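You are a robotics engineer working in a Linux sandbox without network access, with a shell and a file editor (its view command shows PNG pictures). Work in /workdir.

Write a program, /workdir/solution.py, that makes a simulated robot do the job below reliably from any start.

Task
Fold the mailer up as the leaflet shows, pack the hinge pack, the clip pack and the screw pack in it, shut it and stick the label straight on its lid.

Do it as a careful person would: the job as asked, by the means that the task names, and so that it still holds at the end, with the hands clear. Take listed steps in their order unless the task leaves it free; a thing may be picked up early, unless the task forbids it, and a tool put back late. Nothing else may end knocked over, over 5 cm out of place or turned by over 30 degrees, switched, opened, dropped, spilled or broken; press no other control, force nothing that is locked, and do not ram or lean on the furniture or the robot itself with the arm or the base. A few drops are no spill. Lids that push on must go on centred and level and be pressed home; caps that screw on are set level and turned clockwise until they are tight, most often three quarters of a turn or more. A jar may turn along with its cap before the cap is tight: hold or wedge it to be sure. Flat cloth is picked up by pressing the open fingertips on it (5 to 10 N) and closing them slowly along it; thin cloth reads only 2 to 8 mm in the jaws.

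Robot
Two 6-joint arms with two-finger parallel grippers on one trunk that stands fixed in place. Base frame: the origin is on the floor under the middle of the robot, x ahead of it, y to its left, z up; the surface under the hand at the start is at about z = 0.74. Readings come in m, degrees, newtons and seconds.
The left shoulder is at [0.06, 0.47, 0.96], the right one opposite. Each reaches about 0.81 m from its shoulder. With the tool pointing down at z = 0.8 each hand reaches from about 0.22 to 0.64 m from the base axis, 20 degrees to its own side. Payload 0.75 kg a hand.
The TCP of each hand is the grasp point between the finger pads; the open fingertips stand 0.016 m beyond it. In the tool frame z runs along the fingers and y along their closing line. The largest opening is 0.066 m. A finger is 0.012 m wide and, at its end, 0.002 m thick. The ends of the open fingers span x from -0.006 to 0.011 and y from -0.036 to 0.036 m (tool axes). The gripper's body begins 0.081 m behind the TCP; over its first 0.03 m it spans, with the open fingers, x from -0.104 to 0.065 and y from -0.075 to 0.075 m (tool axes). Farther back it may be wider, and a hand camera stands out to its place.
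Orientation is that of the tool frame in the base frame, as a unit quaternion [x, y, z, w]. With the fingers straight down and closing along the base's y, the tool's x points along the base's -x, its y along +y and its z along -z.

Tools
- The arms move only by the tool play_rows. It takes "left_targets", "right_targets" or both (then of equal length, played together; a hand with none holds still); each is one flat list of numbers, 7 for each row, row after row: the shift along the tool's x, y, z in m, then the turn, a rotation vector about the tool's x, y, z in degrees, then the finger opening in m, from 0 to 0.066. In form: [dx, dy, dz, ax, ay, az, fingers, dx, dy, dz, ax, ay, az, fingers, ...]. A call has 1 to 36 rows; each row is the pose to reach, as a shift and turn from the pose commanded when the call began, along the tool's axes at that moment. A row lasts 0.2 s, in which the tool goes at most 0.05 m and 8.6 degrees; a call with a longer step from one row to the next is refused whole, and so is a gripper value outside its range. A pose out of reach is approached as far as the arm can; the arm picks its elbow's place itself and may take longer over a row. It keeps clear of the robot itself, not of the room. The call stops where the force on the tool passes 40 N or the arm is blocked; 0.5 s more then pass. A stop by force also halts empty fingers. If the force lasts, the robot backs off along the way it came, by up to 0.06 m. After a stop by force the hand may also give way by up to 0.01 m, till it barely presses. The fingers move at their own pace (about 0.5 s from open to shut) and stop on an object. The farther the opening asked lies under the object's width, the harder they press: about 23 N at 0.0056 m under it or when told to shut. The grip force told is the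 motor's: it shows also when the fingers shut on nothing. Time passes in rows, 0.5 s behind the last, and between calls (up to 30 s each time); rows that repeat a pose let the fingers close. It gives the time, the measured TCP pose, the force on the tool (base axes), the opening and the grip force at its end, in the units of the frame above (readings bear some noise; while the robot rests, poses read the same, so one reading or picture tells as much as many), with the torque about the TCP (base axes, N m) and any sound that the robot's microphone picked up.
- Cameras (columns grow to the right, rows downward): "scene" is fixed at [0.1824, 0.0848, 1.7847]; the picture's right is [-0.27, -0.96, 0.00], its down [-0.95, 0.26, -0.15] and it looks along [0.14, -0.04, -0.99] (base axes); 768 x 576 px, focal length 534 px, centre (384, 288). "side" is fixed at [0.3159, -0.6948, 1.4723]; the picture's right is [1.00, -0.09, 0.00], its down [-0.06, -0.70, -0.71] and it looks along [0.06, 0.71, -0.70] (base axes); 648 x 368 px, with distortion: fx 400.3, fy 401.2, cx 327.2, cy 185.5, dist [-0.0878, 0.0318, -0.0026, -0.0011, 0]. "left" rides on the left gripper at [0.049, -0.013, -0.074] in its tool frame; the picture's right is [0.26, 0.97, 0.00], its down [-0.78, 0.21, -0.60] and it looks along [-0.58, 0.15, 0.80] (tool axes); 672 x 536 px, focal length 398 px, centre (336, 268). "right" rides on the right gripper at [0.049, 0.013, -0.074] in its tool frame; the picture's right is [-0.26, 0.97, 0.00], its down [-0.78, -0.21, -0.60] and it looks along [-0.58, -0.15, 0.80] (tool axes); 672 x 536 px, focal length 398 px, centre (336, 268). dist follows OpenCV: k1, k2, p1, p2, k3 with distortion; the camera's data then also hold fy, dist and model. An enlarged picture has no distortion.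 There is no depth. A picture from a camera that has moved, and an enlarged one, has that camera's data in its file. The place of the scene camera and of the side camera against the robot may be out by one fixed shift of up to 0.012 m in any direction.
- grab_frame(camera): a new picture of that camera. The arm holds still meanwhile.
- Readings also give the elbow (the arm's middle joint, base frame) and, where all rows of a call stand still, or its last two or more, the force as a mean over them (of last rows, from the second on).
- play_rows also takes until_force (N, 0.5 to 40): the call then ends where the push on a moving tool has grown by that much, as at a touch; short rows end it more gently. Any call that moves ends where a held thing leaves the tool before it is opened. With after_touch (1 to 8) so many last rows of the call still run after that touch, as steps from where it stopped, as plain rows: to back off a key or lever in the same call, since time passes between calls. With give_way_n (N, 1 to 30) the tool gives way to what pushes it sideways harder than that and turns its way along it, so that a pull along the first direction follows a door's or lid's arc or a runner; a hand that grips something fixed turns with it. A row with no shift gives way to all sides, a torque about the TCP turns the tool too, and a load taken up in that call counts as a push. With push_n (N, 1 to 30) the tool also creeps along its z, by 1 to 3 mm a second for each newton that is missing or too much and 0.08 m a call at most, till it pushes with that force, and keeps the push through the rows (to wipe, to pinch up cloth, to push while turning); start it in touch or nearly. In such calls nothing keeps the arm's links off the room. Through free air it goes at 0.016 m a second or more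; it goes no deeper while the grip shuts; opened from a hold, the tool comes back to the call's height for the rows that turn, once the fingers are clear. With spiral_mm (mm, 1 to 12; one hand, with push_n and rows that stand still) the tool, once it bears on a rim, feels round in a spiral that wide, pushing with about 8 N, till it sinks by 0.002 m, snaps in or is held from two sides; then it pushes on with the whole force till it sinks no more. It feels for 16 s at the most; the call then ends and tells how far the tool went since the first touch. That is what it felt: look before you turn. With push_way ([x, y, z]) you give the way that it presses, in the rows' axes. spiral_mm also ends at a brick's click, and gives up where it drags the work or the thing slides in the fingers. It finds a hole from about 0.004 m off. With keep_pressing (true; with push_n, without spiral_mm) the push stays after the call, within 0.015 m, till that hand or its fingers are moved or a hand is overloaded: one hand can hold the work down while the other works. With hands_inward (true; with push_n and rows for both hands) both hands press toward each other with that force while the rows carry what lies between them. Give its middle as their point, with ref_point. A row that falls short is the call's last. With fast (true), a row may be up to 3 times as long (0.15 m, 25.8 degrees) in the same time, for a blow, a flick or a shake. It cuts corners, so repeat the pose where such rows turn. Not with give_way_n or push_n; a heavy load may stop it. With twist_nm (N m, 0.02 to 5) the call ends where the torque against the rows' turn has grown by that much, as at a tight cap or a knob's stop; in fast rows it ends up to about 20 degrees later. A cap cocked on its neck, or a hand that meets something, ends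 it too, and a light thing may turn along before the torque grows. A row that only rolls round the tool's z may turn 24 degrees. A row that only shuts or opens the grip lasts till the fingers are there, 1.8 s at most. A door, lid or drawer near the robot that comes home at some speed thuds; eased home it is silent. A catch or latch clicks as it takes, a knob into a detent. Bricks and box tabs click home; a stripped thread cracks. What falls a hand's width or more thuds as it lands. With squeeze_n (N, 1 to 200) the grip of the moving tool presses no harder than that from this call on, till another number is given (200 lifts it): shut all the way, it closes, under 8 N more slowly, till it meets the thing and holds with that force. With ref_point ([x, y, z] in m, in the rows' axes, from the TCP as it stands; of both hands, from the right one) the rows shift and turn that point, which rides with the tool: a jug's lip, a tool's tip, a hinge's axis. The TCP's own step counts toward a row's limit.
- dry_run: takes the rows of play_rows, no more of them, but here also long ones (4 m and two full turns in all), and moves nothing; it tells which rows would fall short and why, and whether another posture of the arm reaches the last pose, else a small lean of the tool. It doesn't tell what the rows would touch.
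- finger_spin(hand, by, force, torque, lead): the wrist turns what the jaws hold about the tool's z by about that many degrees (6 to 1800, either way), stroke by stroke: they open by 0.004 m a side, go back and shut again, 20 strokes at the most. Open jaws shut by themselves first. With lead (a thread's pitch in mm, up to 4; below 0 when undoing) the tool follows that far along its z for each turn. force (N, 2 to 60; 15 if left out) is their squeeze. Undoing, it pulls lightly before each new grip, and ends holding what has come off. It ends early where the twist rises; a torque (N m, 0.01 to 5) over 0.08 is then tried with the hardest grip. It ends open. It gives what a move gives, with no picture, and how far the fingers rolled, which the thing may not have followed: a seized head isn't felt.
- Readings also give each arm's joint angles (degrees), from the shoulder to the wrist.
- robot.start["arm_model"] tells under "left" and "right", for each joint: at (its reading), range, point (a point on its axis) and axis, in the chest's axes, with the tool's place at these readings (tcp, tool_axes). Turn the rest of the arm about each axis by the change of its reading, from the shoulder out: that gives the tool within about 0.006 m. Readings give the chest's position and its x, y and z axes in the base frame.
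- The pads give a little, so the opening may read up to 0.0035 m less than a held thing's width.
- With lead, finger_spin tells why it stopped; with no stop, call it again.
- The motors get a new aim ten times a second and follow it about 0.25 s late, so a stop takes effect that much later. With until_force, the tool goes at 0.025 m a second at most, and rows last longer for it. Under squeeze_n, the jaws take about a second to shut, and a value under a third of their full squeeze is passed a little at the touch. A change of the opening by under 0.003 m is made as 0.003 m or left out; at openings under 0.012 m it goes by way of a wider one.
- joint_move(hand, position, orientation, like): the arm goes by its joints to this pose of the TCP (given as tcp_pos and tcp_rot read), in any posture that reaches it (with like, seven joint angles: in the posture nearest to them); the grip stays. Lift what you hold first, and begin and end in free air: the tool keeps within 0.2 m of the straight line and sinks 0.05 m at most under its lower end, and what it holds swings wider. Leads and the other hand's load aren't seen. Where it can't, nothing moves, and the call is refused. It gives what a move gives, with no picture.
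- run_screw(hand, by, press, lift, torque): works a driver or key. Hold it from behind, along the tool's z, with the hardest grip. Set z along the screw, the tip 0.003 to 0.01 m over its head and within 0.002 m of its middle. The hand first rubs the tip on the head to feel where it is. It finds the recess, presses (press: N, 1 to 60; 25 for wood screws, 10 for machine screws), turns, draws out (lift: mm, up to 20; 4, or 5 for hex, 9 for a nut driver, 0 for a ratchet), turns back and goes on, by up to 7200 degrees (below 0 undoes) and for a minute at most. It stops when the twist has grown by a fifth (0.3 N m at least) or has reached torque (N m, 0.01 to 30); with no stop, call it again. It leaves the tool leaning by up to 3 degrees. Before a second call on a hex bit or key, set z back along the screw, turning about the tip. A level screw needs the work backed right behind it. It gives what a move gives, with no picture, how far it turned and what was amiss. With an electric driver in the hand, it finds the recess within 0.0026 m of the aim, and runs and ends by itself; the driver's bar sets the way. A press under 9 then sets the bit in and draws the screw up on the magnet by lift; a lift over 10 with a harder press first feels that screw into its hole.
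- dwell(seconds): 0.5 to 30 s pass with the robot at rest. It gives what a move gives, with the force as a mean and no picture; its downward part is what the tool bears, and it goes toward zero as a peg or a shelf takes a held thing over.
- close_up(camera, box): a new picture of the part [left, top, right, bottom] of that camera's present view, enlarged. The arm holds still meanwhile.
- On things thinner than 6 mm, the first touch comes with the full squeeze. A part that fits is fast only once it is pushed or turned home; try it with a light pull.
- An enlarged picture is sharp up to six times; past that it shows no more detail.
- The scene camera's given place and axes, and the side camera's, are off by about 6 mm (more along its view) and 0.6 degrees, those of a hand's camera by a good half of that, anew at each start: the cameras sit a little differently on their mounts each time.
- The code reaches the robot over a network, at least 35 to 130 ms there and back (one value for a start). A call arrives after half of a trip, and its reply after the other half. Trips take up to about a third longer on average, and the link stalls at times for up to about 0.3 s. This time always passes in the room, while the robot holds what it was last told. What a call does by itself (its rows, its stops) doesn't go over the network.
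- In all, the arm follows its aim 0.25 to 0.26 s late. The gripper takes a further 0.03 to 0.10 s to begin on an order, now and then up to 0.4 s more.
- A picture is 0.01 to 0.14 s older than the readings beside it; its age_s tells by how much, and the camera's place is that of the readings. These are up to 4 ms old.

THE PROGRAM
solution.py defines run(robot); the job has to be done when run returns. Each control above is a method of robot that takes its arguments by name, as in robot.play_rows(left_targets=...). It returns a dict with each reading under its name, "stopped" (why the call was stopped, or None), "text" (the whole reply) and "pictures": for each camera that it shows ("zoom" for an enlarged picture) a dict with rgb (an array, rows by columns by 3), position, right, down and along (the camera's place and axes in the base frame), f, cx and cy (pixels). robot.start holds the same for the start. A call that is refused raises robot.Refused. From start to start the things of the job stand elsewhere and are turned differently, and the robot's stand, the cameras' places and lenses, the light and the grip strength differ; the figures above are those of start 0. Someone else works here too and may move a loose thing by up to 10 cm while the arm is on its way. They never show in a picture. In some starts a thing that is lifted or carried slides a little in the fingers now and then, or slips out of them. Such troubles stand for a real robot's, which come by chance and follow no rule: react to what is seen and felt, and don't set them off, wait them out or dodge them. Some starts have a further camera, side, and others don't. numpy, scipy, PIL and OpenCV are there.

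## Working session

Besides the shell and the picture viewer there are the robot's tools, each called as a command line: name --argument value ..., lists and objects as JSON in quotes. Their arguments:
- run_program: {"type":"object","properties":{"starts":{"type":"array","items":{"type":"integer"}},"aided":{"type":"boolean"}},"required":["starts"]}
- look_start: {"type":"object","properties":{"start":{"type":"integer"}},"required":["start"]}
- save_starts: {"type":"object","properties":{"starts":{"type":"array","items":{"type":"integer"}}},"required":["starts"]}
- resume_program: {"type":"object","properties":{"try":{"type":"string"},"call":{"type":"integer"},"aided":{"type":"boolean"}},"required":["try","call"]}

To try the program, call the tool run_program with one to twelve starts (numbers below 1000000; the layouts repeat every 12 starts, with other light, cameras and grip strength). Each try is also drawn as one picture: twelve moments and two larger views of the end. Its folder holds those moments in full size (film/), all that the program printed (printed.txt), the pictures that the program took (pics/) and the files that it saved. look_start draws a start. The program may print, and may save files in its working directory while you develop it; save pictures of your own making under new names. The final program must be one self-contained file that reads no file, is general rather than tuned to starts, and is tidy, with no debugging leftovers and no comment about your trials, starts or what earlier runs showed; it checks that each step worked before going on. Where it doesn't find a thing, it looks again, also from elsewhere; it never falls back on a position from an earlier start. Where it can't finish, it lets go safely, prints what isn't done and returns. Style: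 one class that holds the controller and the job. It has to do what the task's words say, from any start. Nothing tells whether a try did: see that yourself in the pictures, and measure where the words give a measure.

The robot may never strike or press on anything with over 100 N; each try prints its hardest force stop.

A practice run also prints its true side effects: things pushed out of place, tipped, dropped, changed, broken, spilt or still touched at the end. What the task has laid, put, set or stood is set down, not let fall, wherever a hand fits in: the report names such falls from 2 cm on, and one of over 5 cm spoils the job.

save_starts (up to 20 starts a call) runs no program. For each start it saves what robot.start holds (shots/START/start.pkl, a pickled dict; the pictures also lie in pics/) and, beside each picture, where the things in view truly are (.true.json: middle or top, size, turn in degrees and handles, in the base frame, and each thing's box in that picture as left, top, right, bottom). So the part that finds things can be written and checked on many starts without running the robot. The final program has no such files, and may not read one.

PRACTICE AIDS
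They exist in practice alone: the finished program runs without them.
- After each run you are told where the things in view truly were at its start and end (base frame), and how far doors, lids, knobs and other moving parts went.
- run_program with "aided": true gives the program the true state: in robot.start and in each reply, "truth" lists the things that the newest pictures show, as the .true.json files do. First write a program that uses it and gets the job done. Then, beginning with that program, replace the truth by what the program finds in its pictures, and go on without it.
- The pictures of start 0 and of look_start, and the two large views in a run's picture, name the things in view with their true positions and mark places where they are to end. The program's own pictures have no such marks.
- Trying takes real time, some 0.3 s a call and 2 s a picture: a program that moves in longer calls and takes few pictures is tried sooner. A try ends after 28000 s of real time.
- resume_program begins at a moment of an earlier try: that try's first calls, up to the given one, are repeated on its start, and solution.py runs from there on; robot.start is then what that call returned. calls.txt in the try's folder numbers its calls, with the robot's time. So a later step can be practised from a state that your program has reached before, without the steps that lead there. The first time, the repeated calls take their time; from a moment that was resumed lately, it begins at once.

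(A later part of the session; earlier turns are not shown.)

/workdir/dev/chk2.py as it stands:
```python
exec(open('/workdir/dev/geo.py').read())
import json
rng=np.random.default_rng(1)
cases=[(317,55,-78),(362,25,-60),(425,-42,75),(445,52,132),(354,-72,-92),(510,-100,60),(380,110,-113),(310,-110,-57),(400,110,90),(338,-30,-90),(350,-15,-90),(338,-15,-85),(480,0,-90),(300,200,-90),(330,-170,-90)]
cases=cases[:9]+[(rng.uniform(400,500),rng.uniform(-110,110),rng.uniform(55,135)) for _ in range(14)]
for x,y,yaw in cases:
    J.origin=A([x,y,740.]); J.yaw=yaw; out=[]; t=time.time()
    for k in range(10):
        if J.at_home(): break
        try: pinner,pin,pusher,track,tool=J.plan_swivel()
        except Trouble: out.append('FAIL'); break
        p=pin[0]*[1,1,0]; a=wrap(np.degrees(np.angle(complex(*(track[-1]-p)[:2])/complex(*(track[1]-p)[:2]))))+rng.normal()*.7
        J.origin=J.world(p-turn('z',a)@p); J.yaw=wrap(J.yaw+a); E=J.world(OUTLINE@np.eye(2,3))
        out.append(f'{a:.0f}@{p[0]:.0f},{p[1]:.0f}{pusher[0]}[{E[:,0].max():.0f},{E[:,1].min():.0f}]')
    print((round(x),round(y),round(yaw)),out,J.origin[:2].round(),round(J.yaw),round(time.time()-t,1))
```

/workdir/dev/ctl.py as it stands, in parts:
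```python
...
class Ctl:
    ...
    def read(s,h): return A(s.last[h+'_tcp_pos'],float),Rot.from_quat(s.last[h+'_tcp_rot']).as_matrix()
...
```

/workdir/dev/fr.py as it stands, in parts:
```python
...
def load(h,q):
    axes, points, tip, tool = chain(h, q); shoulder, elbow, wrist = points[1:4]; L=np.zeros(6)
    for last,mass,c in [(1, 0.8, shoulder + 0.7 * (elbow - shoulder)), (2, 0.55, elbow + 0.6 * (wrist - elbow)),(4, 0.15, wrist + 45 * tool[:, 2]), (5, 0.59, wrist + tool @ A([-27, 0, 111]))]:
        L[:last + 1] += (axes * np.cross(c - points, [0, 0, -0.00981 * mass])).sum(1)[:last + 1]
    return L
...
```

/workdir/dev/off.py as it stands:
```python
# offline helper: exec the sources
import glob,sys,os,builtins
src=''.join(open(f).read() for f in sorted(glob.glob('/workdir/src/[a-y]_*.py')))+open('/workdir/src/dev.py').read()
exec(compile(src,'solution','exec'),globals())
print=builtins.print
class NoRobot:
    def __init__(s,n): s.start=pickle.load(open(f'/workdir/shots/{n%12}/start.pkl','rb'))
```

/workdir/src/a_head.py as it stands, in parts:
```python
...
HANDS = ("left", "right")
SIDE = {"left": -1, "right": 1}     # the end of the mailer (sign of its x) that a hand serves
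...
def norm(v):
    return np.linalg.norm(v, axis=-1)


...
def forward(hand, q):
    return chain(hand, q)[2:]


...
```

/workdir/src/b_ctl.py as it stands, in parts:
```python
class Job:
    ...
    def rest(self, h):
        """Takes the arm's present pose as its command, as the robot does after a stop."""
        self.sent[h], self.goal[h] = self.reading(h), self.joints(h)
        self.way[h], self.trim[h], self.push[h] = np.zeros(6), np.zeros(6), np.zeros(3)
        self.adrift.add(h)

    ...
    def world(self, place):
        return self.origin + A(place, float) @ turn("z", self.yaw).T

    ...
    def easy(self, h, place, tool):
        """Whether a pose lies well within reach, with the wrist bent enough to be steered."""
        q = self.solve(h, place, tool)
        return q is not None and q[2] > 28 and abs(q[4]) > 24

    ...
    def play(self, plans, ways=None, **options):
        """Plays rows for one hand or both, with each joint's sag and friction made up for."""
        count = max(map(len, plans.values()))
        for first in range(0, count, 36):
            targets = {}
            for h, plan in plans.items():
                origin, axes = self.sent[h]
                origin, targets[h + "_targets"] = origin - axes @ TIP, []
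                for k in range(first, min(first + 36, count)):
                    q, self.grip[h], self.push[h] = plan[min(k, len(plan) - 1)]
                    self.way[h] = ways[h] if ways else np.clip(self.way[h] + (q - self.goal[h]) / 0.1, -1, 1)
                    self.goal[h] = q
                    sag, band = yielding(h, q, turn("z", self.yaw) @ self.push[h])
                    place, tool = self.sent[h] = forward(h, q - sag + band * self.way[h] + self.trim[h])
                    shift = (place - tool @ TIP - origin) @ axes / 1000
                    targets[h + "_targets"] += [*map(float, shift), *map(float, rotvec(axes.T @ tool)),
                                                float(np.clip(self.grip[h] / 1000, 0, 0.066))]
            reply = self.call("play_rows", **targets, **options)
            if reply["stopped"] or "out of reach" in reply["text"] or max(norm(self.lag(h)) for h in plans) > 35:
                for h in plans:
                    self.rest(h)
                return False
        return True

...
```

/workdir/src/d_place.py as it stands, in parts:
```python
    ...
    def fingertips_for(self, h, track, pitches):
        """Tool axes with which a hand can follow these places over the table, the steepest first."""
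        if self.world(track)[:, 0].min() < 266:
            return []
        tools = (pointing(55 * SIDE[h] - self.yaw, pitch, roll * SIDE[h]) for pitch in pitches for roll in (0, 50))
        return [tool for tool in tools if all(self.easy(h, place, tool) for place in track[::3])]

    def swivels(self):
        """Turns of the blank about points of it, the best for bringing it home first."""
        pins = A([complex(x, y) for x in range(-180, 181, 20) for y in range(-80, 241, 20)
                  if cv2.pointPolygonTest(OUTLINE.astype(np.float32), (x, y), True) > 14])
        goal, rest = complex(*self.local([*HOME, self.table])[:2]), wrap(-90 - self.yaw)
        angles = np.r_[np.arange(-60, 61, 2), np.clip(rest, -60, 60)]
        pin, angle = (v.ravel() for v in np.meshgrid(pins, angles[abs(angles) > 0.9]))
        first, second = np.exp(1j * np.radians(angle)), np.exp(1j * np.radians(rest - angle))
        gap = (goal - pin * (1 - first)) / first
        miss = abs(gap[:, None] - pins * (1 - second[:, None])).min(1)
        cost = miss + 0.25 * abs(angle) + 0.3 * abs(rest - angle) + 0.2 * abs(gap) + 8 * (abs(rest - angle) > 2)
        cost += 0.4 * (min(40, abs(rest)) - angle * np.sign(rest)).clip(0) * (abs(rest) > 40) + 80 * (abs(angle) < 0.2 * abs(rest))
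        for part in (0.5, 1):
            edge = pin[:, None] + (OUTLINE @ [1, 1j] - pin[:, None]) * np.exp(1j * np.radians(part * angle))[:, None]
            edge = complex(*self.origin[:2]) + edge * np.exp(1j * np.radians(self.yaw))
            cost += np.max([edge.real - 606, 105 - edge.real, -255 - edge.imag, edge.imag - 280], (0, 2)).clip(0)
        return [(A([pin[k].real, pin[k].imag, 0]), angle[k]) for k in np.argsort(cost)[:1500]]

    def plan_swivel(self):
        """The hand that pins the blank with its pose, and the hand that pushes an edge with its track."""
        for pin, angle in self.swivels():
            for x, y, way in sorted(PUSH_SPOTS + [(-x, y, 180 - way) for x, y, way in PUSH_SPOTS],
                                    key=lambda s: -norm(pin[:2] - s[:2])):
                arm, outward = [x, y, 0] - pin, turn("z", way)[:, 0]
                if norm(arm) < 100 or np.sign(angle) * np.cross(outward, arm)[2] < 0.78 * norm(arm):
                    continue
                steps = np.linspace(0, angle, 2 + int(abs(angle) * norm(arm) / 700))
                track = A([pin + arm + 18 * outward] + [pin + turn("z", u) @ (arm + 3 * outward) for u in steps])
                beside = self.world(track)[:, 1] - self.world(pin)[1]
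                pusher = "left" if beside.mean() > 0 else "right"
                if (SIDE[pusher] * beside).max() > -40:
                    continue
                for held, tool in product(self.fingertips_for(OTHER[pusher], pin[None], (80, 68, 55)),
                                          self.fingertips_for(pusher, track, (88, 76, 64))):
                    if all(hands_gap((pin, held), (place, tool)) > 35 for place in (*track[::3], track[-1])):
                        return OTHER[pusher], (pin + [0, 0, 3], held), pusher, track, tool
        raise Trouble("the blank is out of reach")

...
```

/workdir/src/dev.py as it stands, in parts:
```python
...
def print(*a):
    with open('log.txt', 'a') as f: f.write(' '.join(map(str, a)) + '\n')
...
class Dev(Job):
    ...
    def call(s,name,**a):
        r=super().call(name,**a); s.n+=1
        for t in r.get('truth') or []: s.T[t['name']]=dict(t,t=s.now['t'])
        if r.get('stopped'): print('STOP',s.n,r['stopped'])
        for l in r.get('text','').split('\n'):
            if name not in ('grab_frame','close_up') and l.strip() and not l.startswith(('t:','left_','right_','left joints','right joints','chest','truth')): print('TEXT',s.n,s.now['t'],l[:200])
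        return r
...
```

```bash
cd /workdir; for d in runs/023*; do echo $d; cat $d/log.txt | cut -c1-200 | tail -32; done
```

```text
runs/023_start0
blank [311.41  45.68 740.  ] -77.7
blank [311.43  45.75 740.  ] -77.7
  ## cal box [-0. -8.  1.] 0 tilt 0  
True 739.515784656853 [0.27, 0.14, 0.27, 0.43, 0.29, 0.29, 0.6, 0.16, 0.28, 0.34, 0.22, 0.19, 0.14, 0.28, 0.53, 0.26]
  plan left [ 40. 180.   0.] [-188.   53.    0.] 14 -> [331.  12. 740.] -64
blank [327.05  24.03 739.52] -66.6
  plan left [ 20. -60.   0.] [-85. 231.   0.] -28 -> [341.  -3. 740.] -95
Traceback (most recent call last):
  File "solution.py", line 787, in run
    try: main(robot)
         ~~~~^^^^^^^
  File "solution.py", line 800, in main
    j.get_ready(); del j.find_blank,j.calibrate,j.plan_swivel; j.check('cal')
    ~~~~~~~~~~~^^
  File "solution.py", line 716, in get_ready
    self.swivel()
    ~~~~~~~~~~~^^
  File "solution.py", line 692, in swivel
    self.go(pusher, *[(self.aim(pusher)[0] + place - track[0],) for place in (*track[1:], track[-3])], step=12)
    ~~~~~~~^^^^^^^^^^^^^^^^^^^^^^^^^^^^^^^^^^^^^^^^^^^^^^^^^^^^^^^^^^^^^^^^^^^^^^^^^^^^^^^^^^^^^^^^^^^^^^^^^^^^
  File "solution.py", line 395, in go
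    return self.play({h: self.path(h, stops, step, swing)}, **options)
                         ~~~~~~~~~^^^^^^^^^^^^^^^^^^^^^^^
  File "solution.py", line 352, in path
    raise Trouble(f"the {h} hand cannot reach {np.round(self.world(place))}")
<run_path>.Trouble: the left hand cannot reach [575.  74. 740.]

runs/023_start4
TEXT 101 125.3 stops so far: 2, the hardest at 50 N
STOP 102 stopped in row 5 (right hand): the force on the tool passed its limit at 48 N (the readings are from after the stop); the commanded pose is now the measured one
TEXT 102 126.8 stops so far: 3, the hardest at 50 N
TEXT 102 126.8 stopped in row 5 (right hand): the force on the tool passed its limit at 48 N (the readings are from after the stop); the commanded pose is now the measured one
PLAY FAILED 102 ['right']
TEXT 103 128.3 stops so far: 3, the hardest at 50 N
TEXT 104 130.9 stops so far: 3, the hardest at 50 N
TEXT 105 131.7 stops so far: 3, the hardest at 50 N
blank [345.55  -8.64 740.01] -173.5
  plan right [20.  0.  0.] [ 85. 231.   0.] 56 -> [335.   7. 740.] -118
TEXT 108 135.0 stops so far: 3, the hardest at 50 N
PLAY FAILED 108 ['left', 'right']
Traceback (most recent call last):
  File "solution.py", line 787, in run
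    try: main(robot)
         ~~~~^^^^^^^
  File "solution.py", line 800, in main
    j.get_ready(); del j.find_blank,j.calibrate,j.plan_swivel; j.check('cal')
    ~~~~~~~~~~~^^
  File "solution.py", line 716, in get_ready
    self.swivel()
    ~~~~~~~~~~~^^
  File "solution.py", line 691, in swivel
    self.press(5, **{pinner: pin, pusher: (track[0], tool)})
    ~~~~~~~~~~^^^^^^^^^^^^^^^^^^^^^^^^^^^^^^^^^^^^^^^^^^^^^^
  File "solution.py", line 629, in press
    self.fly(**{h: (p[0] + [0, 0, 30], p[1], p[2] if len(p) > 2 else 0) for h, p in poses.items()})
    ~~~~~~~~^^^^^^^^^^^^^^^^^^^^^^^^^^^^^^^^^^^^^^^^^^^^^^^^^^^^^^^^^^^^^^^^^^^^^^^^^^^^^^^^^^^^^^^
  File "solution.py", line 402, in fly
    raise Trouble("a hand met something on its way")
<run_path>.Trouble: a hand met something on its way

runs/023_start5
TEXT 91 109.5 stops so far: 2, the hardest at 40 N
TEXT 92 112.2 stops so far: 2, the hardest at 40 N
TEXT 93 113.0 stops so far: 2, the hardest at 40 N
blank [341.6  -20.59 739.93] 38.0
  plan left [0. 0. 0.] [188.  53.   0.] -40 -> [342. -21. 740.] -2
TEXT 96 116.4 stops so far: 2, the hardest at 40 N
TEXT 97 117.4 stops so far: 2, the hardest at 40 N
TEXT 98 118.2 stops so far: 2, the hardest at 40 N
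TEXT 99 119.1 stops so far: 2, the hardest at 40 N
TEXT 100 120.0 stops so far: 2, the hardest at 40 N
TEXT 101 120.8 stops so far: 2, the hardest at 40 N
TEXT 102 122.0 stops so far: 2, the hardest at 40 N
Traceback (most recent call last):
  File "solution.py", line 787, in run
    try: main(robot)
         ~~~~^^^^^^^
  File "solution.py", line 800, in main
    j.get_ready(); del j.find_blank,j.calibrate,j.plan_swivel; j.check('cal')
    ~~~~~~~~~~~^^
  File "solution.py", line 716, in get_ready
    self.swivel()
    ~~~~~~~~~~~^^
  File "solution.py", line 692, in swivel
    self.go(pusher, *[(self.aim(pusher)[0] + place - track[0],) for place in (*track[1:], track[-3])], step=12)
    ~~~~~~~^^^^^^^^^^^^^^^^^^^^^^^^^^^^^^^^^^^^^^^^^^^^^^^^^^^^^^^^^^^^^^^^^^^^^^^^^^^^^^^^^^^^^^^^^^^^^^^^^^^^
  File "solution.py", line 395, in go
    return self.play({h: self.path(h, stops, step, swing)}, **options)
                         ~~~~~~~~~^^^^^^^^^^^^^^^^^^^^^^^
  File "solution.py", line 352, in path
    raise Trouble(f"the {h} hand cannot reach {np.round(self.world(place))}")
<run_path>.Trouble: the left hand cannot reach [531.  26. 740.]

runs/023_start7
TEXT 102 120.5 stops so far: 2, the hardest at 40 N
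STOP 103 stopped in row 5 (right hand): the force on the tool passed its limit at 40 N (the readings are from after the stop); the commanded pose is now the measured one
TEXT 103 121.9 stops so far: 3, the hardest at 40 N
TEXT 103 121.9 stopped in row 5 (right hand): the force on the tool passed its limit at 40 N (the readings are from after the stop); the commanded pose is now the measured one
PLAY FAILED 103 ['right']
TEXT 104 123.4 stops so far: 3, the hardest at 40 N
TEXT 105 126.0 stops so far: 3, the hardest at 40 N
TEXT 106 126.9 stops so far: 3, the hardest at 40 N
blank [334.83  -8.58 739.68] -110.6
  plan right [-20.  20.   0.] [ 85. 231.   0.] 22 -> [341. -17. 740.] -89
TEXT 109 130.3 stops so far: 3, the hardest at 40 N
PLAY FAILED 109 ['left', 'right']
Traceback (most recent call last):
  File "solution.py", line 787, in run
    try: main(robot)
         ~~~~^^^^^^^
  File "solution.py", line 800, in main
    j.get_ready(); del j.find_blank,j.calibrate,j.plan_swivel; j.check('cal')
    ~~~~~~~~~~~^^
  File "solution.py", line 716, in get_ready
    self.swivel()
    ~~~~~~~~~~~^^
  File "solution.py", line 691, in swivel
    self.press(5, **{pinner: pin, pusher: (track[0], tool)})
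    ~~~~~~~~~~^^^^^^^^^^^^^^^^^^^^^^^^^^^^^^^^^^^^^^^^^^^^^^
  File "solution.py", line 629, in press
    self.fly(**{h: (p[0] + [0, 0, 30], p[1], p[2] if len(p) > 2 else 0) for h, p in poses.items()})
    ~~~~~~~~^^^^^^^^^^^^^^^^^^^^^^^^^^^^^^^^^^^^^^^^^^^^^^^^^^^^^^^^^^^^^^^^^^^^^^^^^^^^^^^^^^^^^^^
  File "solution.py", line 402, in fly
    raise Trouble("a hand met something on its way")
<run_path>.Trouble: a hand met something on its way
```

```bash
cd /workdir && for d in runs/023_start{4,5,7}; do echo $d; grep -v "^TEXT" $d/log.txt | cut -c1-120 | head -24 | grep -v "^  File\|^    "; done; sed -i "s/'chest','truth'/'chest','truth','stops so far','stopped in'/" src/dev.py; python3 - <<'E'
exec(open('/workdir/dev/geo.py').read())
f=open('runs/023_start7/wrench.pk','rb'); R=[]
try:
    while 1: R.append(pickle.load(f))
except EOFError: pass
for h,qc,q,F,M in R[18:]: print(h,q.round(),forward(h,q)[0].round(),(forward(h,q)[0]-forward(h,qc)[0]).round() if qc is not None else '',F)
E
```

```text
runs/023_start4
blank [456.86  59.67 740.  ] 132.1
blank [456.84  59.68 740.  ] 132.1
  ## cal box [ 2. -4.  1.] 1 tilt 0  
True 740.0061855654163 [0.36, 0.97, 0.28, 0.44, 0.21, 0.4, 0.28, 0.18, 0.34, 0.16, 0.26, 0.44, 0.6, 0.31, 0.18, 0.33]
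  plan left [-120.   40.    0.] [  85. -112.    0.] 42 -> [378. -15. 740.] 173
blank [381.07  -4.21 740.01] 167.7
  plan left [-20. 100.   0.] [-148.  -78.    0.] 22 -> [343. -11. 740.] -170
STOP 77 stopped in row 19 (left hand): the force on the tool passed its limit at 42 N (the readings are from after the s
PLAY FAILED 77 ['left']
blank [345.07  -7.75 740.01] -173.5
  plan right [20.  0.  0.] [ 85. 231.   0.] 54 -> [335.   7. 740.] -120
STOP 90 stopped in row 5 (right hand): the force on the tool passed its limit at 50 N (the readings are from after the s
PLAY FAILED 90 ['right']
blank [345.1   -7.83 740.01] -173.5
  plan right [20.  0.  0.] [ 85. 231.   0.] 54 -> [335.   7. 740.] -120
STOP 102 stopped in row 5 (right hand): the force on the tool passed its limit at 48 N (the readings are from after the 
PLAY FAILED 102 ['right']
blank [345.55  -8.64 740.01] -173.5
  plan right [20.  0.  0.] [ 85. 231.   0.] 56 -> [335.   7. 740.] -118
PLAY FAILED 108 ['left', 'right']
Traceback (most recent call last):
runs/023_start5
blank [432.21 -37.83 740.  ] 75.3
blank [432.2  -37.83 740.  ] 75.3
  ## cal box [ 1. -3.  1.] 0 tilt 0  
True 739.930119912712 [0.37, 0.31, 0.18, 0.35, 0.25, 0.34, 0.29, 0.17, 0.3, 0.47, 0.4, 0.4, 0.16, 0.34, 0.55, 0.25]
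  plan right [120.  40.   0.] [ -85. -112.    0.] -42 -> [336. -15. 740.] 33
blank [340.72 -21.98 739.93] 38.1
  plan left [20.  0.  0.] [188.  53.   0.] -40 -> [336.  -9. 740.] -2
STOP 77 stopped in row 4 (left hand): the force on the tool passed its limit at 40 N (the readings are from after the st
PLAY FAILED 77 ['left']
blank [340.87 -21.73 739.93] 38.1
  plan left [20.  0.  0.] [188.  53.   0.] -40 -> [337.  -9. 740.] -2
STOP 90 stopped in row 5 (left hand): the force on the tool passed its limit at 40 N (the readings are from after the st
PLAY FAILED 90 ['left']
blank [341.6  -20.59 739.93] 38.0
  plan left [0. 0. 0.] [188.  53.   0.] -40 -> [342. -21. 740.] -2
Traceback (most recent call last):
runs/023_start7
blank [351.26 -78.63 740.  ] -92.4
blank [351.29 -78.63 740.  ] -92.4
  ## cal box [-1.  5.  1.] 0 tilt 0  
True 739.677588371718 [0.44, 0.34, 0.29, 0.35, 0.16, 0.47, 0.62, 0.23, 0.4, 0.33, 0.4, 0.49, 0.2, 0.66, 0.58, 0.58]
  plan right [-80. 180.   0.] [188.  53.   0.] -22 -> [335.   1. 740.] -114
blank [333.77  -7.91 739.68] -112.2
  plan right [-20.  20.   0.] [ 85. 231.   0.] 24 -> [340. -18. 740.] -88
STOP 77 stopped in row 6 (right hand): the force on the tool passed its limit at 40 N (the readings are from after the s
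PLAY FAILED 77 ['right']
blank [334.4   -7.9  739.68] -110.6
  plan right [-20.  20.   0.] [ 85. 231.   0.] 20 -> [340. -16. 740.] -91
STOP 90 stopped in row 6 (right hand): the force on the tool passed its limit at 40 N (the readings are from after the s
PLAY FAILED 90 ['right']
blank [334.82  -8.56 739.68] -110.6
  plan right [-20.  20.   0.] [ 85. 231.   0.] 22 -> [341. -17. 740.] -89
STOP 103 stopped in row 5 (right hand): the force on the tool passed its limit at 40 N (the readings are from after the 
PLAY FAILED 103 ['right']
blank [334.83  -8.58 739.68] -110.6
  plan right [-20.  20.   0.] [ 85. 231.   0.] 22 -> [341. -17. 740.] -89
PLAY FAILED 109 ['left', 'right']
Traceback (most recent call last):
right [ 65.  24. 106. -57.  33.  90.] [359. -56. 849.] [  1.  -5. -17.] [3.1, 5.4, -2.4]
right [  7. -26. 131.  12.  65. -52.] [ 301. -400.  968.] [ 1. -0. -5.] [4.1, 1.8, 0.7]
left [ 44.  65.  36.   3.  56. -10.] [535.  -8. 775.] [ -4.   5. -16.] [-0.8, 1.2, 0.9]
right [ 32.  28. 108.  -3.  42. -25.] [ 416. -260.  768.] [-6. -5. -7.] [-3.6, -1.9, 1.5]
left [ 44.  67.  37.   3.  54. -11.] [532.  -7. 750.] [ -5.   5. -16.] [-8.8, 8.2, 2.5]
right [ 32.  30. 108.  -3.  38. -25.] [ 415. -260.  748.] [-1. -3. -2.] [0.6, -0.4, 1.8]
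left [ 44.  66.  36.   3.  54. -11.] [538.  -6. 758.] [-10.   4. -32.] [9.8, -9.2, -3.8]
left [ 44.  66.  38.   3.  53. -11.] [536.  -5. 753.] [ -1.   6. -11.] [1.8, -1.4, 1.7]
left [ 44.  66.  38.   3.  54. -11.] [534.  -5. 752.] [ -3.   7. -14.] [-3.6, 4.9, 1.7]
left [ 44.  67.  36.   3.  55. -11.] [534.  -6. 754.] [ -4.   6. -14.] [-7.2, 7.5, 2.3]
left [ 44.  68.  35.   3.  54. -11.] [536.  -7. 747.] [ 1.  1. -1.] [0.1, 0.5, 6.4]
right [ 32.  32. 108.  -3.  37. -26.] [ 414. -260.  739.] [ 2. -1.  1.] [1.0, 0.3, 10.3]
right [ 46.  27. 117.  -3.  33. -10.] [ 325. -205.  740.] [-5. -2. -7.] [0.2, 1.9, -1.3]
left [ 44.  65.  36.   3.  57. -10.] [535.  -6. 778.] [ -7.   9. -35.] [3.5, -3.4, -2.5]
right [ 46.  23. 117.  -3.  37. -11.] [ 326. -205.  770.] [ -9.  -6. -13.] [-0.2, 0.0, -4.0]
left [  8. -26. 131.  10.  64. -49.] [305. 403. 968.] [ 1.  2. -4.] [3.6, -2.0, 0.8]
right [  9. -26. 131.   8.  64. -51.] [ 305. -406.  966.] [-1.  1. -5.] [2.6, 0.9, 1.1]
left [58. 46. 72. -3. 52.  6.] [361.  -5. 775.] [ -5.   6. -10.] [-3.5, 7.0, 1.8]
right [ 31.  41.  84.   5.  42. -31.] [ 514. -185.  768.] [ -5.  -7. -11.] [-5.0, -4.0, 1.8]
left [58. 48. 72. -3. 49.  6.] [361.  -5. 754.] [-2.  2. -5.] [0.4, 0.4, 2.2]
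right [ 31.  43.  85.   5.  39. -31.] [ 515. -183.  749.] [-1. -5. -4.] [1.1, 0.2, 2.5]
left [58. 48. 72. -3. 49.  6.] [363.  -2. 753.] [ -7.   4. -10.] [-3.3, 6.2, 1.9]
right [ 31.  43.  85.   5.  39. -31.] [ 513. -185.  745.] [-1. -5. -6.] [-1.3, -0.1, 1.2]
left [58. 48. 72. -2. 49.  6.] [363.  -2. 752.] [ -7.   6. -23.] [4.0, -5.7, -3.1]
right [ 31.  43.  85.   5.  39. -31.] [ 512. -183.  746.] [ -6.  -8. -22.] [5.6, 3.3, -3.1]
left [58. 48. 72. -2. 49.  6.] [364.  -2. 754.] [ -3.   9. -23.] [3.5, -5.1, -3.6]
right [ 31.  43.  85.   5.  39. -31.] [ 513. -183.  749.] [ -6.  -7. -20.] [6.8, 3.5, -3.7]
left [58. 48. 72. -3. 49.  6.] [364.  -3. 754.] [ -2.   9. -23.] [3.7, -6.2, -1.8]
right [ 31.  43.  85.   5.  39. -31.] [ 512. -183.  748.] [-4.  0. -4.] [-0.5, 0.4, 1.8]
left [58. 49. 73. -3. 48.  6.] [363.  -2. 746.] [4. 1. 3.] [1.0, -1.0, 12.9]
right [ 31.  43.  85.   5.  38. -32.] [ 511. -184.  740.] [-1.  2.  3.] [-1.7, -0.5, 10.2]
left [58. 44. 72. -4. 51.  6.] [368.  -9. 793.] [  1.   6. -10.] [-0.4, -0.5, -2.4]
right [ 32.  43.  76.   4.  48. -28.] [ 529. -170.  782.] [-10.  -6. -15.] [0.1, 0.9, -3.7]
left [  7. -27. 131.  12.  64. -50.] [304. 401. 973.] [ 1. -0.  0.] [2.2, -1.3, 1.6]
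right [  8. -27. 130.   8.  65. -52.] [ 306. -409.  975.] [ 1. -1.  4.] [3.0, 1.5, 0.4]
left [58. 44. 73. -3. 50.  6.] [366.  -7. 790.] [-0.  3.  5.] [-3.1, 6.6, 1.2]
right [ 31.  41.  83.   4.  43. -30.] [ 518. -181.  771.] [-8. -8. -8.] [-5.9, -3.7, 1.9]
left [58. 46. 73. -3. 48.  6.] [365.  -7. 766.] [ 2. -1.  8.] [-1.5, 2.2, 1.1]
right [ 31.  44.  83.   5.  40. -31.] [ 517. -179.  748.] [-4. -6. -6.] [-2.7, -2.1, 1.5]
left [58. 47. 72. -3. 49.  6.] [367.  -4. 760.] [-1. -0.  6.] [-4.7, 6.2, 1.1]
right [ 31.  44.  82.   5.  40. -31.] [ 518. -179.  746.] [-7. -7. -8.] [-6.3, -3.2, 1.8]
left [58. 48. 72. -3. 49.  6.] [366.  -3. 753.] [ 8. -2.  9.] [-1.1, 0.6, 1.4]
left [58. 48. 73. -3. 49.  6.] [363.  -1. 753.] [ 4.  3. -7.] [4.8, -6.8, -2.1]
left [58. 48. 73. -3. 49.  6.] [363.  -2. 753.] [ 1. -0.  5.] [-3.6, 6.4, 1.8]
left [58. 49. 72. -3. 48.  6.] [364.  -3. 746.] [ 5. -5. 14.] [-1.5, -0.1, 7.0]
right [ 31.  45.  82.   5.  40. -31.] [ 519. -179.  740.] [-1. -4.  2.] [-5.2, -3.9, 11.9]
left [58. 44. 72. -2. 51.  5.] [365.  -6. 788.] [0. 0. 1.] [-0.3, -0.6, -3.0]
right [ 31.  44.  73.   3.  49. -27.] [ 540. -167.  787.] [ -7.  -3. -11.] [4.1, 2.4, -2.7]
left [  6. -28. 132.  13.  64. -52.] [304. 402. 975.] [1. 0. 2.] [3.5, -1.6, 0.3]
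right [  8. -27. 131.   9.  64. -53.] [ 306. -406.  971.] [ 1.  1. -0.] [4.0, 1.6, 1.0]
left [58. 42. 73. -3. 50.  6.] [366.  -9. 802.] [ 0.  2. 16.] [-3.5, 6.3, 1.1]
right [ 31.  41.  83.   4.  42. -30.] [ 519. -179.  770.] [-7. -5. -9.] [-4.9, -4.5, 1.4]
left [58. 45. 73. -4. 47.  6.] [367. -12. 780.] [ 4. -5. 21.] [-0.9, -0.8, 2.9]
right [ 31.  43.  83.   5.  40. -31.] [ 519. -177.  750.] [-3. -3. -4.] [1.8, -0.2, 2.1]
left [58. 46. 72. -3. 49.  6.] [369.  -8. 773.] [ 1. -3. 17.] [-4.7, 5.7, 0.3]
right [ 31.  44.  82.   5.  40. -31.] [ 517. -180.  744.] [-9. -1. -8.] [-6.2, -2.9, 1.6]
left [58. 47. 72. -2. 49.  5.] [365.  -5. 761.] [ 7. -5. 20.] [-0.7, 1.3, 2.4]
right [ 31.  44.  82.   5.  41. -31.] [ 520. -179.  747.] [-13.  -4. -23.] [-1.2, -0.9, -3.0]
left [58. 48. 72. -3. 49.  6.] [364.  -2. 753.] [ 8. -5. 20.] [-0.2, 0.4, 1.6]
right [ 31.  44.  82.   5.  40. -31.] [ 520. -180.  748.] [ -9.  -2. -20.] [6.5, 3.9, -2.8]
left [58. 48. 72. -3. 49.  6.] [365.  -4. 754.] [ 7. -1. 16.] [-2.8, 7.3, 0.8]
right [ 31.  44.  83.   5.  40. -31.] [ 517. -182.  745.] [-3. -5. -6.] [-2.5, -0.7, 2.2]
left [58. 49. 71. -3. 48.  6.] [365.  -6. 746.] [10. -7. 24.] [1.1, -0.5, 6.7]
right [ 31.  45.  83.   5.  40. -31.] [ 517. -182.  740.] [ 0. -3.  4.] [-8.0, -5.5, 15.0]
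left [58. 45. 71. -3. 51.  6.] [367.  -9. 788.] [ 5. -1. 11.] [1.3, -0.9, -3.4]
right [ 31.  43.  76.   3.  48. -28.] [ 533. -174.  784.] [ -8.  -4. -13.] [3.6, 2.1, -3.6]
left [  4. -28. 132.  15.  63. -54.] [307. 404. 977.] [4. 3. 5.] [2.8, -1.2, 1.6]
right [  8. -27. 131.   9.  65. -52.] [ 305. -406.  974.] [-1.  1.  4.] [4.4, 3.4, 1.2]
```

View /workdir/runs/023_start7/film.png

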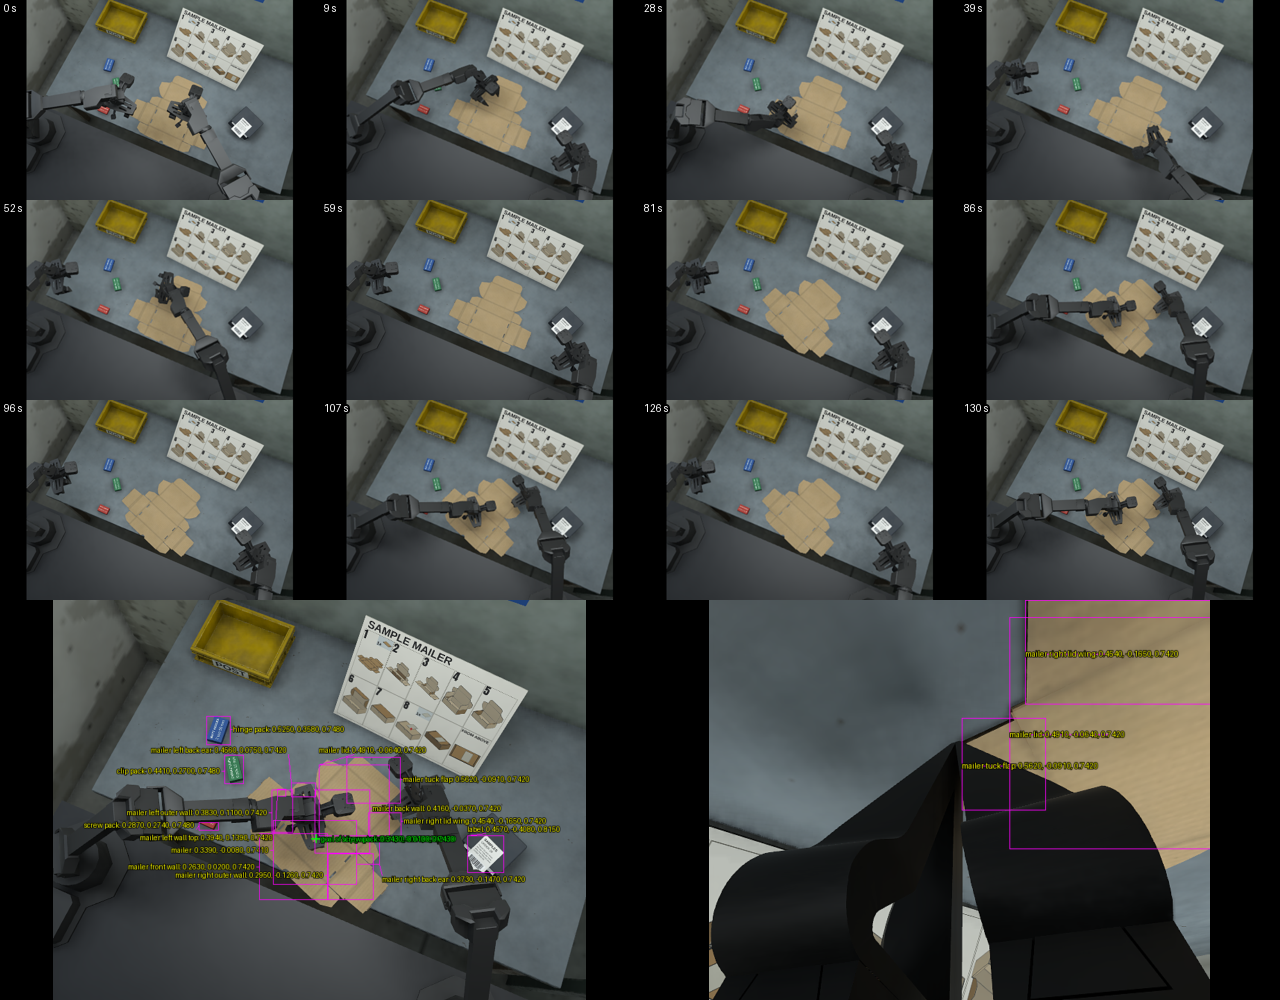

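```bash
cd /workdir && python3 - <<'E'
s=open('src/b_ctl.py').read()
s=s.replace('''                for h in plans:
                    self.rest(h)
''','''                for h in HANDS if reply["stopped"] else plans:
                    self.rest(h)
''')
open('src/b_ctl.py','w').write(s)
s=open('src/d_place.py').read()
s=s.replace('''if all(self.easy(h, place, tool) for place in track[::3])]''','''if all(self.easy(h, place, tool) for place in (*track[::3], track[-1]))]''')
s=s.replace('''                if (SIDE[pusher] * beside).max() > -40:
''','''                # A fingertip that is pushed over the table away from its shoulder digs in.
                reach = norm(self.world(track)[:, :2] - [60, -470 * SIDE[pusher]])
                if (SIDE[pusher] * beside).max() > -40 or (np.diff(reach) > 0.4 * norm(np.diff(track, axis=0))).any():
''')
s=s.replace('np.argsort(cost)[:1500]','np.argsort(cost)[:2500]')
open('src/d_place.py','w').write(s)
s=open('src/b_ctl.py').read()
s=s.replace('q[2] > 28 and','q[2] > 34 and')
open('src/b_ctl.py','w').write(s)
E
python3 dev/chk2.py | cut -c1-270
```

```text
(317, 55, -78) ['20@20,180l[589,-211]', '-30@0,-20r[598,-231]'] [336. -14.] -89 0.4
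(362, 25, -60) ['-29@-80,-60r[594,-231]'] [332. -14.] -89 0.1
(425, -42, 75) ['-42@120,40r[543,-171]', '-26@80,0r[545,-101]', '20@100,0l[548,-162]', '-26@80,0r[544,-89]', '22@100,0l[550,-161]', '-23@20,80r[518,-125]', '26@20,80l[552,-163]', '-27@80,0r[548,-90]', '19@120,0l[555,-155]', '-22@60,40r[537,-113]'] [319.   3.] -4 23.8
(445, 52, 132) ['45@-120,40l[596,-281]', '-27@-140,-40r[587,-208]', '29@-100,20l[573,-256]', '20@0,120l[532,-268]', '39@-20,80l[536,-258]', '-10@-60,180r[530,-239]', '32@-20,-20l[574,-226]', '18@-40,20l[585,-233]', '-7@60,-20r[588,-232]', '-3@80,-20r[593,-234]'] [330. -
(354, -72, -92) ['-22@-100,180r[596,-211]', '24@-20,40l[598,-231]'] [337. -15.] -90 0.4
(510, -100, 60) ['-60@140,40r[621,-108]', '-19@20,80r[597,-127]', '-29@0,120r[570,-146]', '-40@-20,-60r[594,-214]', '5@20,200l[597,-233]', '-6@60,-20r[599,-232]'] [338. -16.] -90 6.7
(380, 110, -113) ['41@60,180l[599,-233]', '-17@20,0r[600,-231]'] [338. -15.] -89 0.3
(310, -110, -57) ['-42@80,180r[606,-191]', '11@-20,240l[602,-234]'] [340. -17.] -88 0.4
(400, 110, 90) ['-42@20,100r[539,-142]', '31@80,-80l[506,-228]', '-36@60,-20r[542,-160]', '-36@40,-20r[573,-71]', '27@120,-80l[543,-173]', '-28@80,0r[544,-97]', '19@100,0l[548,-157]', '-25@20,80r[515,-121]', '29@20,80l[550,-160]', '-24@80,0r[548,-95]'] [330.  20.] 4 30.
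(451, 99, 67) ['-42@-20,80r[635,-97]', '36@0,-80l[536,-194]', '-32@40,-20r[587,-112]', '24@0,-80l[518,-183]', '-29@60,0r[547,-104]', '24@60,0l[526,-170]', '-28@60,0r[547,-96]', '22@140,-40l[536,-186]', '-29@60,0r[549,-111]', '20@80,-20l[541,-167]'] [335. -12.] 32 29.7
(495, -41, 89) ['-44@160,0r[570,-178]', '-32@40,-20r[602,-99]', '-23@0,120r[554,-96]', '16@160,20l[558,-134]', '-52@60,40r[560,-141]', '-43@0,-60r[602,-211]', '4@60,240l[602,-229]', '-4@0,-40r[599,-230]'] [338. -14.] -89 11.6
(483, -20, 99) ['49@-60,100l[602,-234]', '32@-60,0l[602,-271]', '31@40,160l[510,-269]', '39@20,0l[554,-221]', '5@-60,120l[557,-235]', '-4@20,140r[560,-225]', '6@-60,-20l[567,-226]', '-4@40,160r[572,-215]', '6@-100,160l[578,-234]', '5@-80,-20l[583,-234]'] [317. -15.] -96
(403, 56, 98) ['42@-120,-40l[536,-254]', '-26@-100,-20r[517,-191]', '31@-40,-20l[565,-251]', '-26@-20,20r[526,-210]', '31@-80,20l[547,-282]', '-24@-140,-40r[530,-190]', '47@-60,0l[557,-276]', '-21@-120,0r[563,-231]', '24@-80,40l[543,-260]', '-20@-80,40r[560,-239]'] [345
(433, 63, 79) ['-38@20,60r[594,-140]', '27@0,-60l[528,-203]', '-33@-20,20r[589,-166]', '-32@60,0r[594,-88]', '19@100,0l[599,-149]', '-24@0,120r[551,-126]', '-48@60,40r[568,-149]', '-42@0,-60r[602,-213]', '4@40,240l[601,-229]'] [338. -12.] -87 10.5
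(445, -81, 87) ['-54@140,-40r[557,-144]', '26@100,-20l[532,-231]', '-43@60,0r[570,-125]', '-22@40,60r[546,-94]', '17@120,20l[555,-140]', '-22@60,40r[539,-114]', '17@80,60l[556,-134]', '-21@60,40r[543,-122]', '-29@40,60r[535,-139]', '-40@0,-40r[586,-203]'] [320.  16.] -8
(420, -52, 115) ['32@40,60l[620,-267]', '-26@60,-80r[525,-218]', '30@-80,20l[545,-288]', '-26@-140,-40r[526,-187]', '30@-80,20l[543,-258]', '-24@-100,0r[531,-187]', '27@-80,20l[541,-253]', '-23@-140,-40r[528,-164]', '30@-120,-20l[539,-256]', '-23@-20,0r[522,-228]'] [324
(428, -3, 133) ['-29@20,-20r[547,-217]', '34@-120,40l[535,-256]', '-27@-120,-80r[510,-169]', '41@-80,0l[537,-253]', '-24@-140,-40r[521,-159]', '45@-80,0l[539,-255]', '-20@-80,60r[560,-231]', '25@-60,40l[542,-252]', '42@-40,60l[518,-273]', '36@0,-20l[568,-238]'] [301. -2
(496, 49, 98) ['44@-180,20l[570,-253]', '-26@0,0r[520,-218]', '32@-80,20l[539,-286]', '-25@-140,-40r[521,-191]', '30@-80,20l[538,-261]', '-24@-100,0r[526,-189]', '28@-80,20l[536,-256]', '-24@-140,-20r[529,-168]', '42@-80,0l[539,-253]', '-20@0,0r[536,-254]'] [322.  11.] 
(428, -75, 133) ['-28@-20,-80r[550,-254]', '39@20,80l[599,-233]', '27@-40,-20l[619,-272]', '20@0,120l[578,-272]', '47@-20,80l[568,-269]', '34@-20,-60l[597,-239]'] [336. -23.] -89 14.1
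(452, -85, 105) ['35@-60,140l[570,-275]', '-28@-20,-40r[516,-227]', '32@-80,20l[532,-280]', '-27@-100,0r[515,-211]', '34@-60,0l[551,-285]', '-23@-140,-40r[535,-193]', '45@-60,0l[561,-277]', '-21@-120,-20r[560,-230]', '26@-80,40l[538,-260]', '-21@-100,40r[559,-231]'] [34
(478, 25, 128) ['-30@40,-60r[568,-174]', '40@-180,0l[530,-252]', '-27@-20,20r[493,-231]', '33@-80,20l[510,-283]', '24@-20,80l[494,-295]', '-26@-180,0r[507,-200]', '25@-180,-20l[502,-295]', '-33@-180,0r[517,-168]', '32@-100,-20l[535,-259]', '-22@-20,20r[527,-238]'] [327.
(404, 6, 92) ['49@-80,20l[533,-253]', '-25@-100,-20r[512,-187]', '33@-80,-20l[547,-272]', '-27@-120,-40r[520,-177]', '34@-80,20l[540,-255]', '-24@-140,-40r[525,-160]', '30@-120,-20l[538,-257]', '-23@-20,0r[518,-226]', '29@-80,0l[526,-287]', '-29@-140,40r[549,-209]'] [35
(406, 31, 123) ['32@-80,20l[583,-258]', '24@-20,100l[542,-255]', '-20@-80,40r[561,-234]', '24@-80,60l[533,-260]', '-22@-80,60r[560,-236]', '22@-80,60l[533,-259]', '-23@-80,60r[561,-235]', '24@-80,60l[533,-261]', '-22@-80,60r[559,-237]', '24@-60,40l[541,-258]'] [323.   7
```

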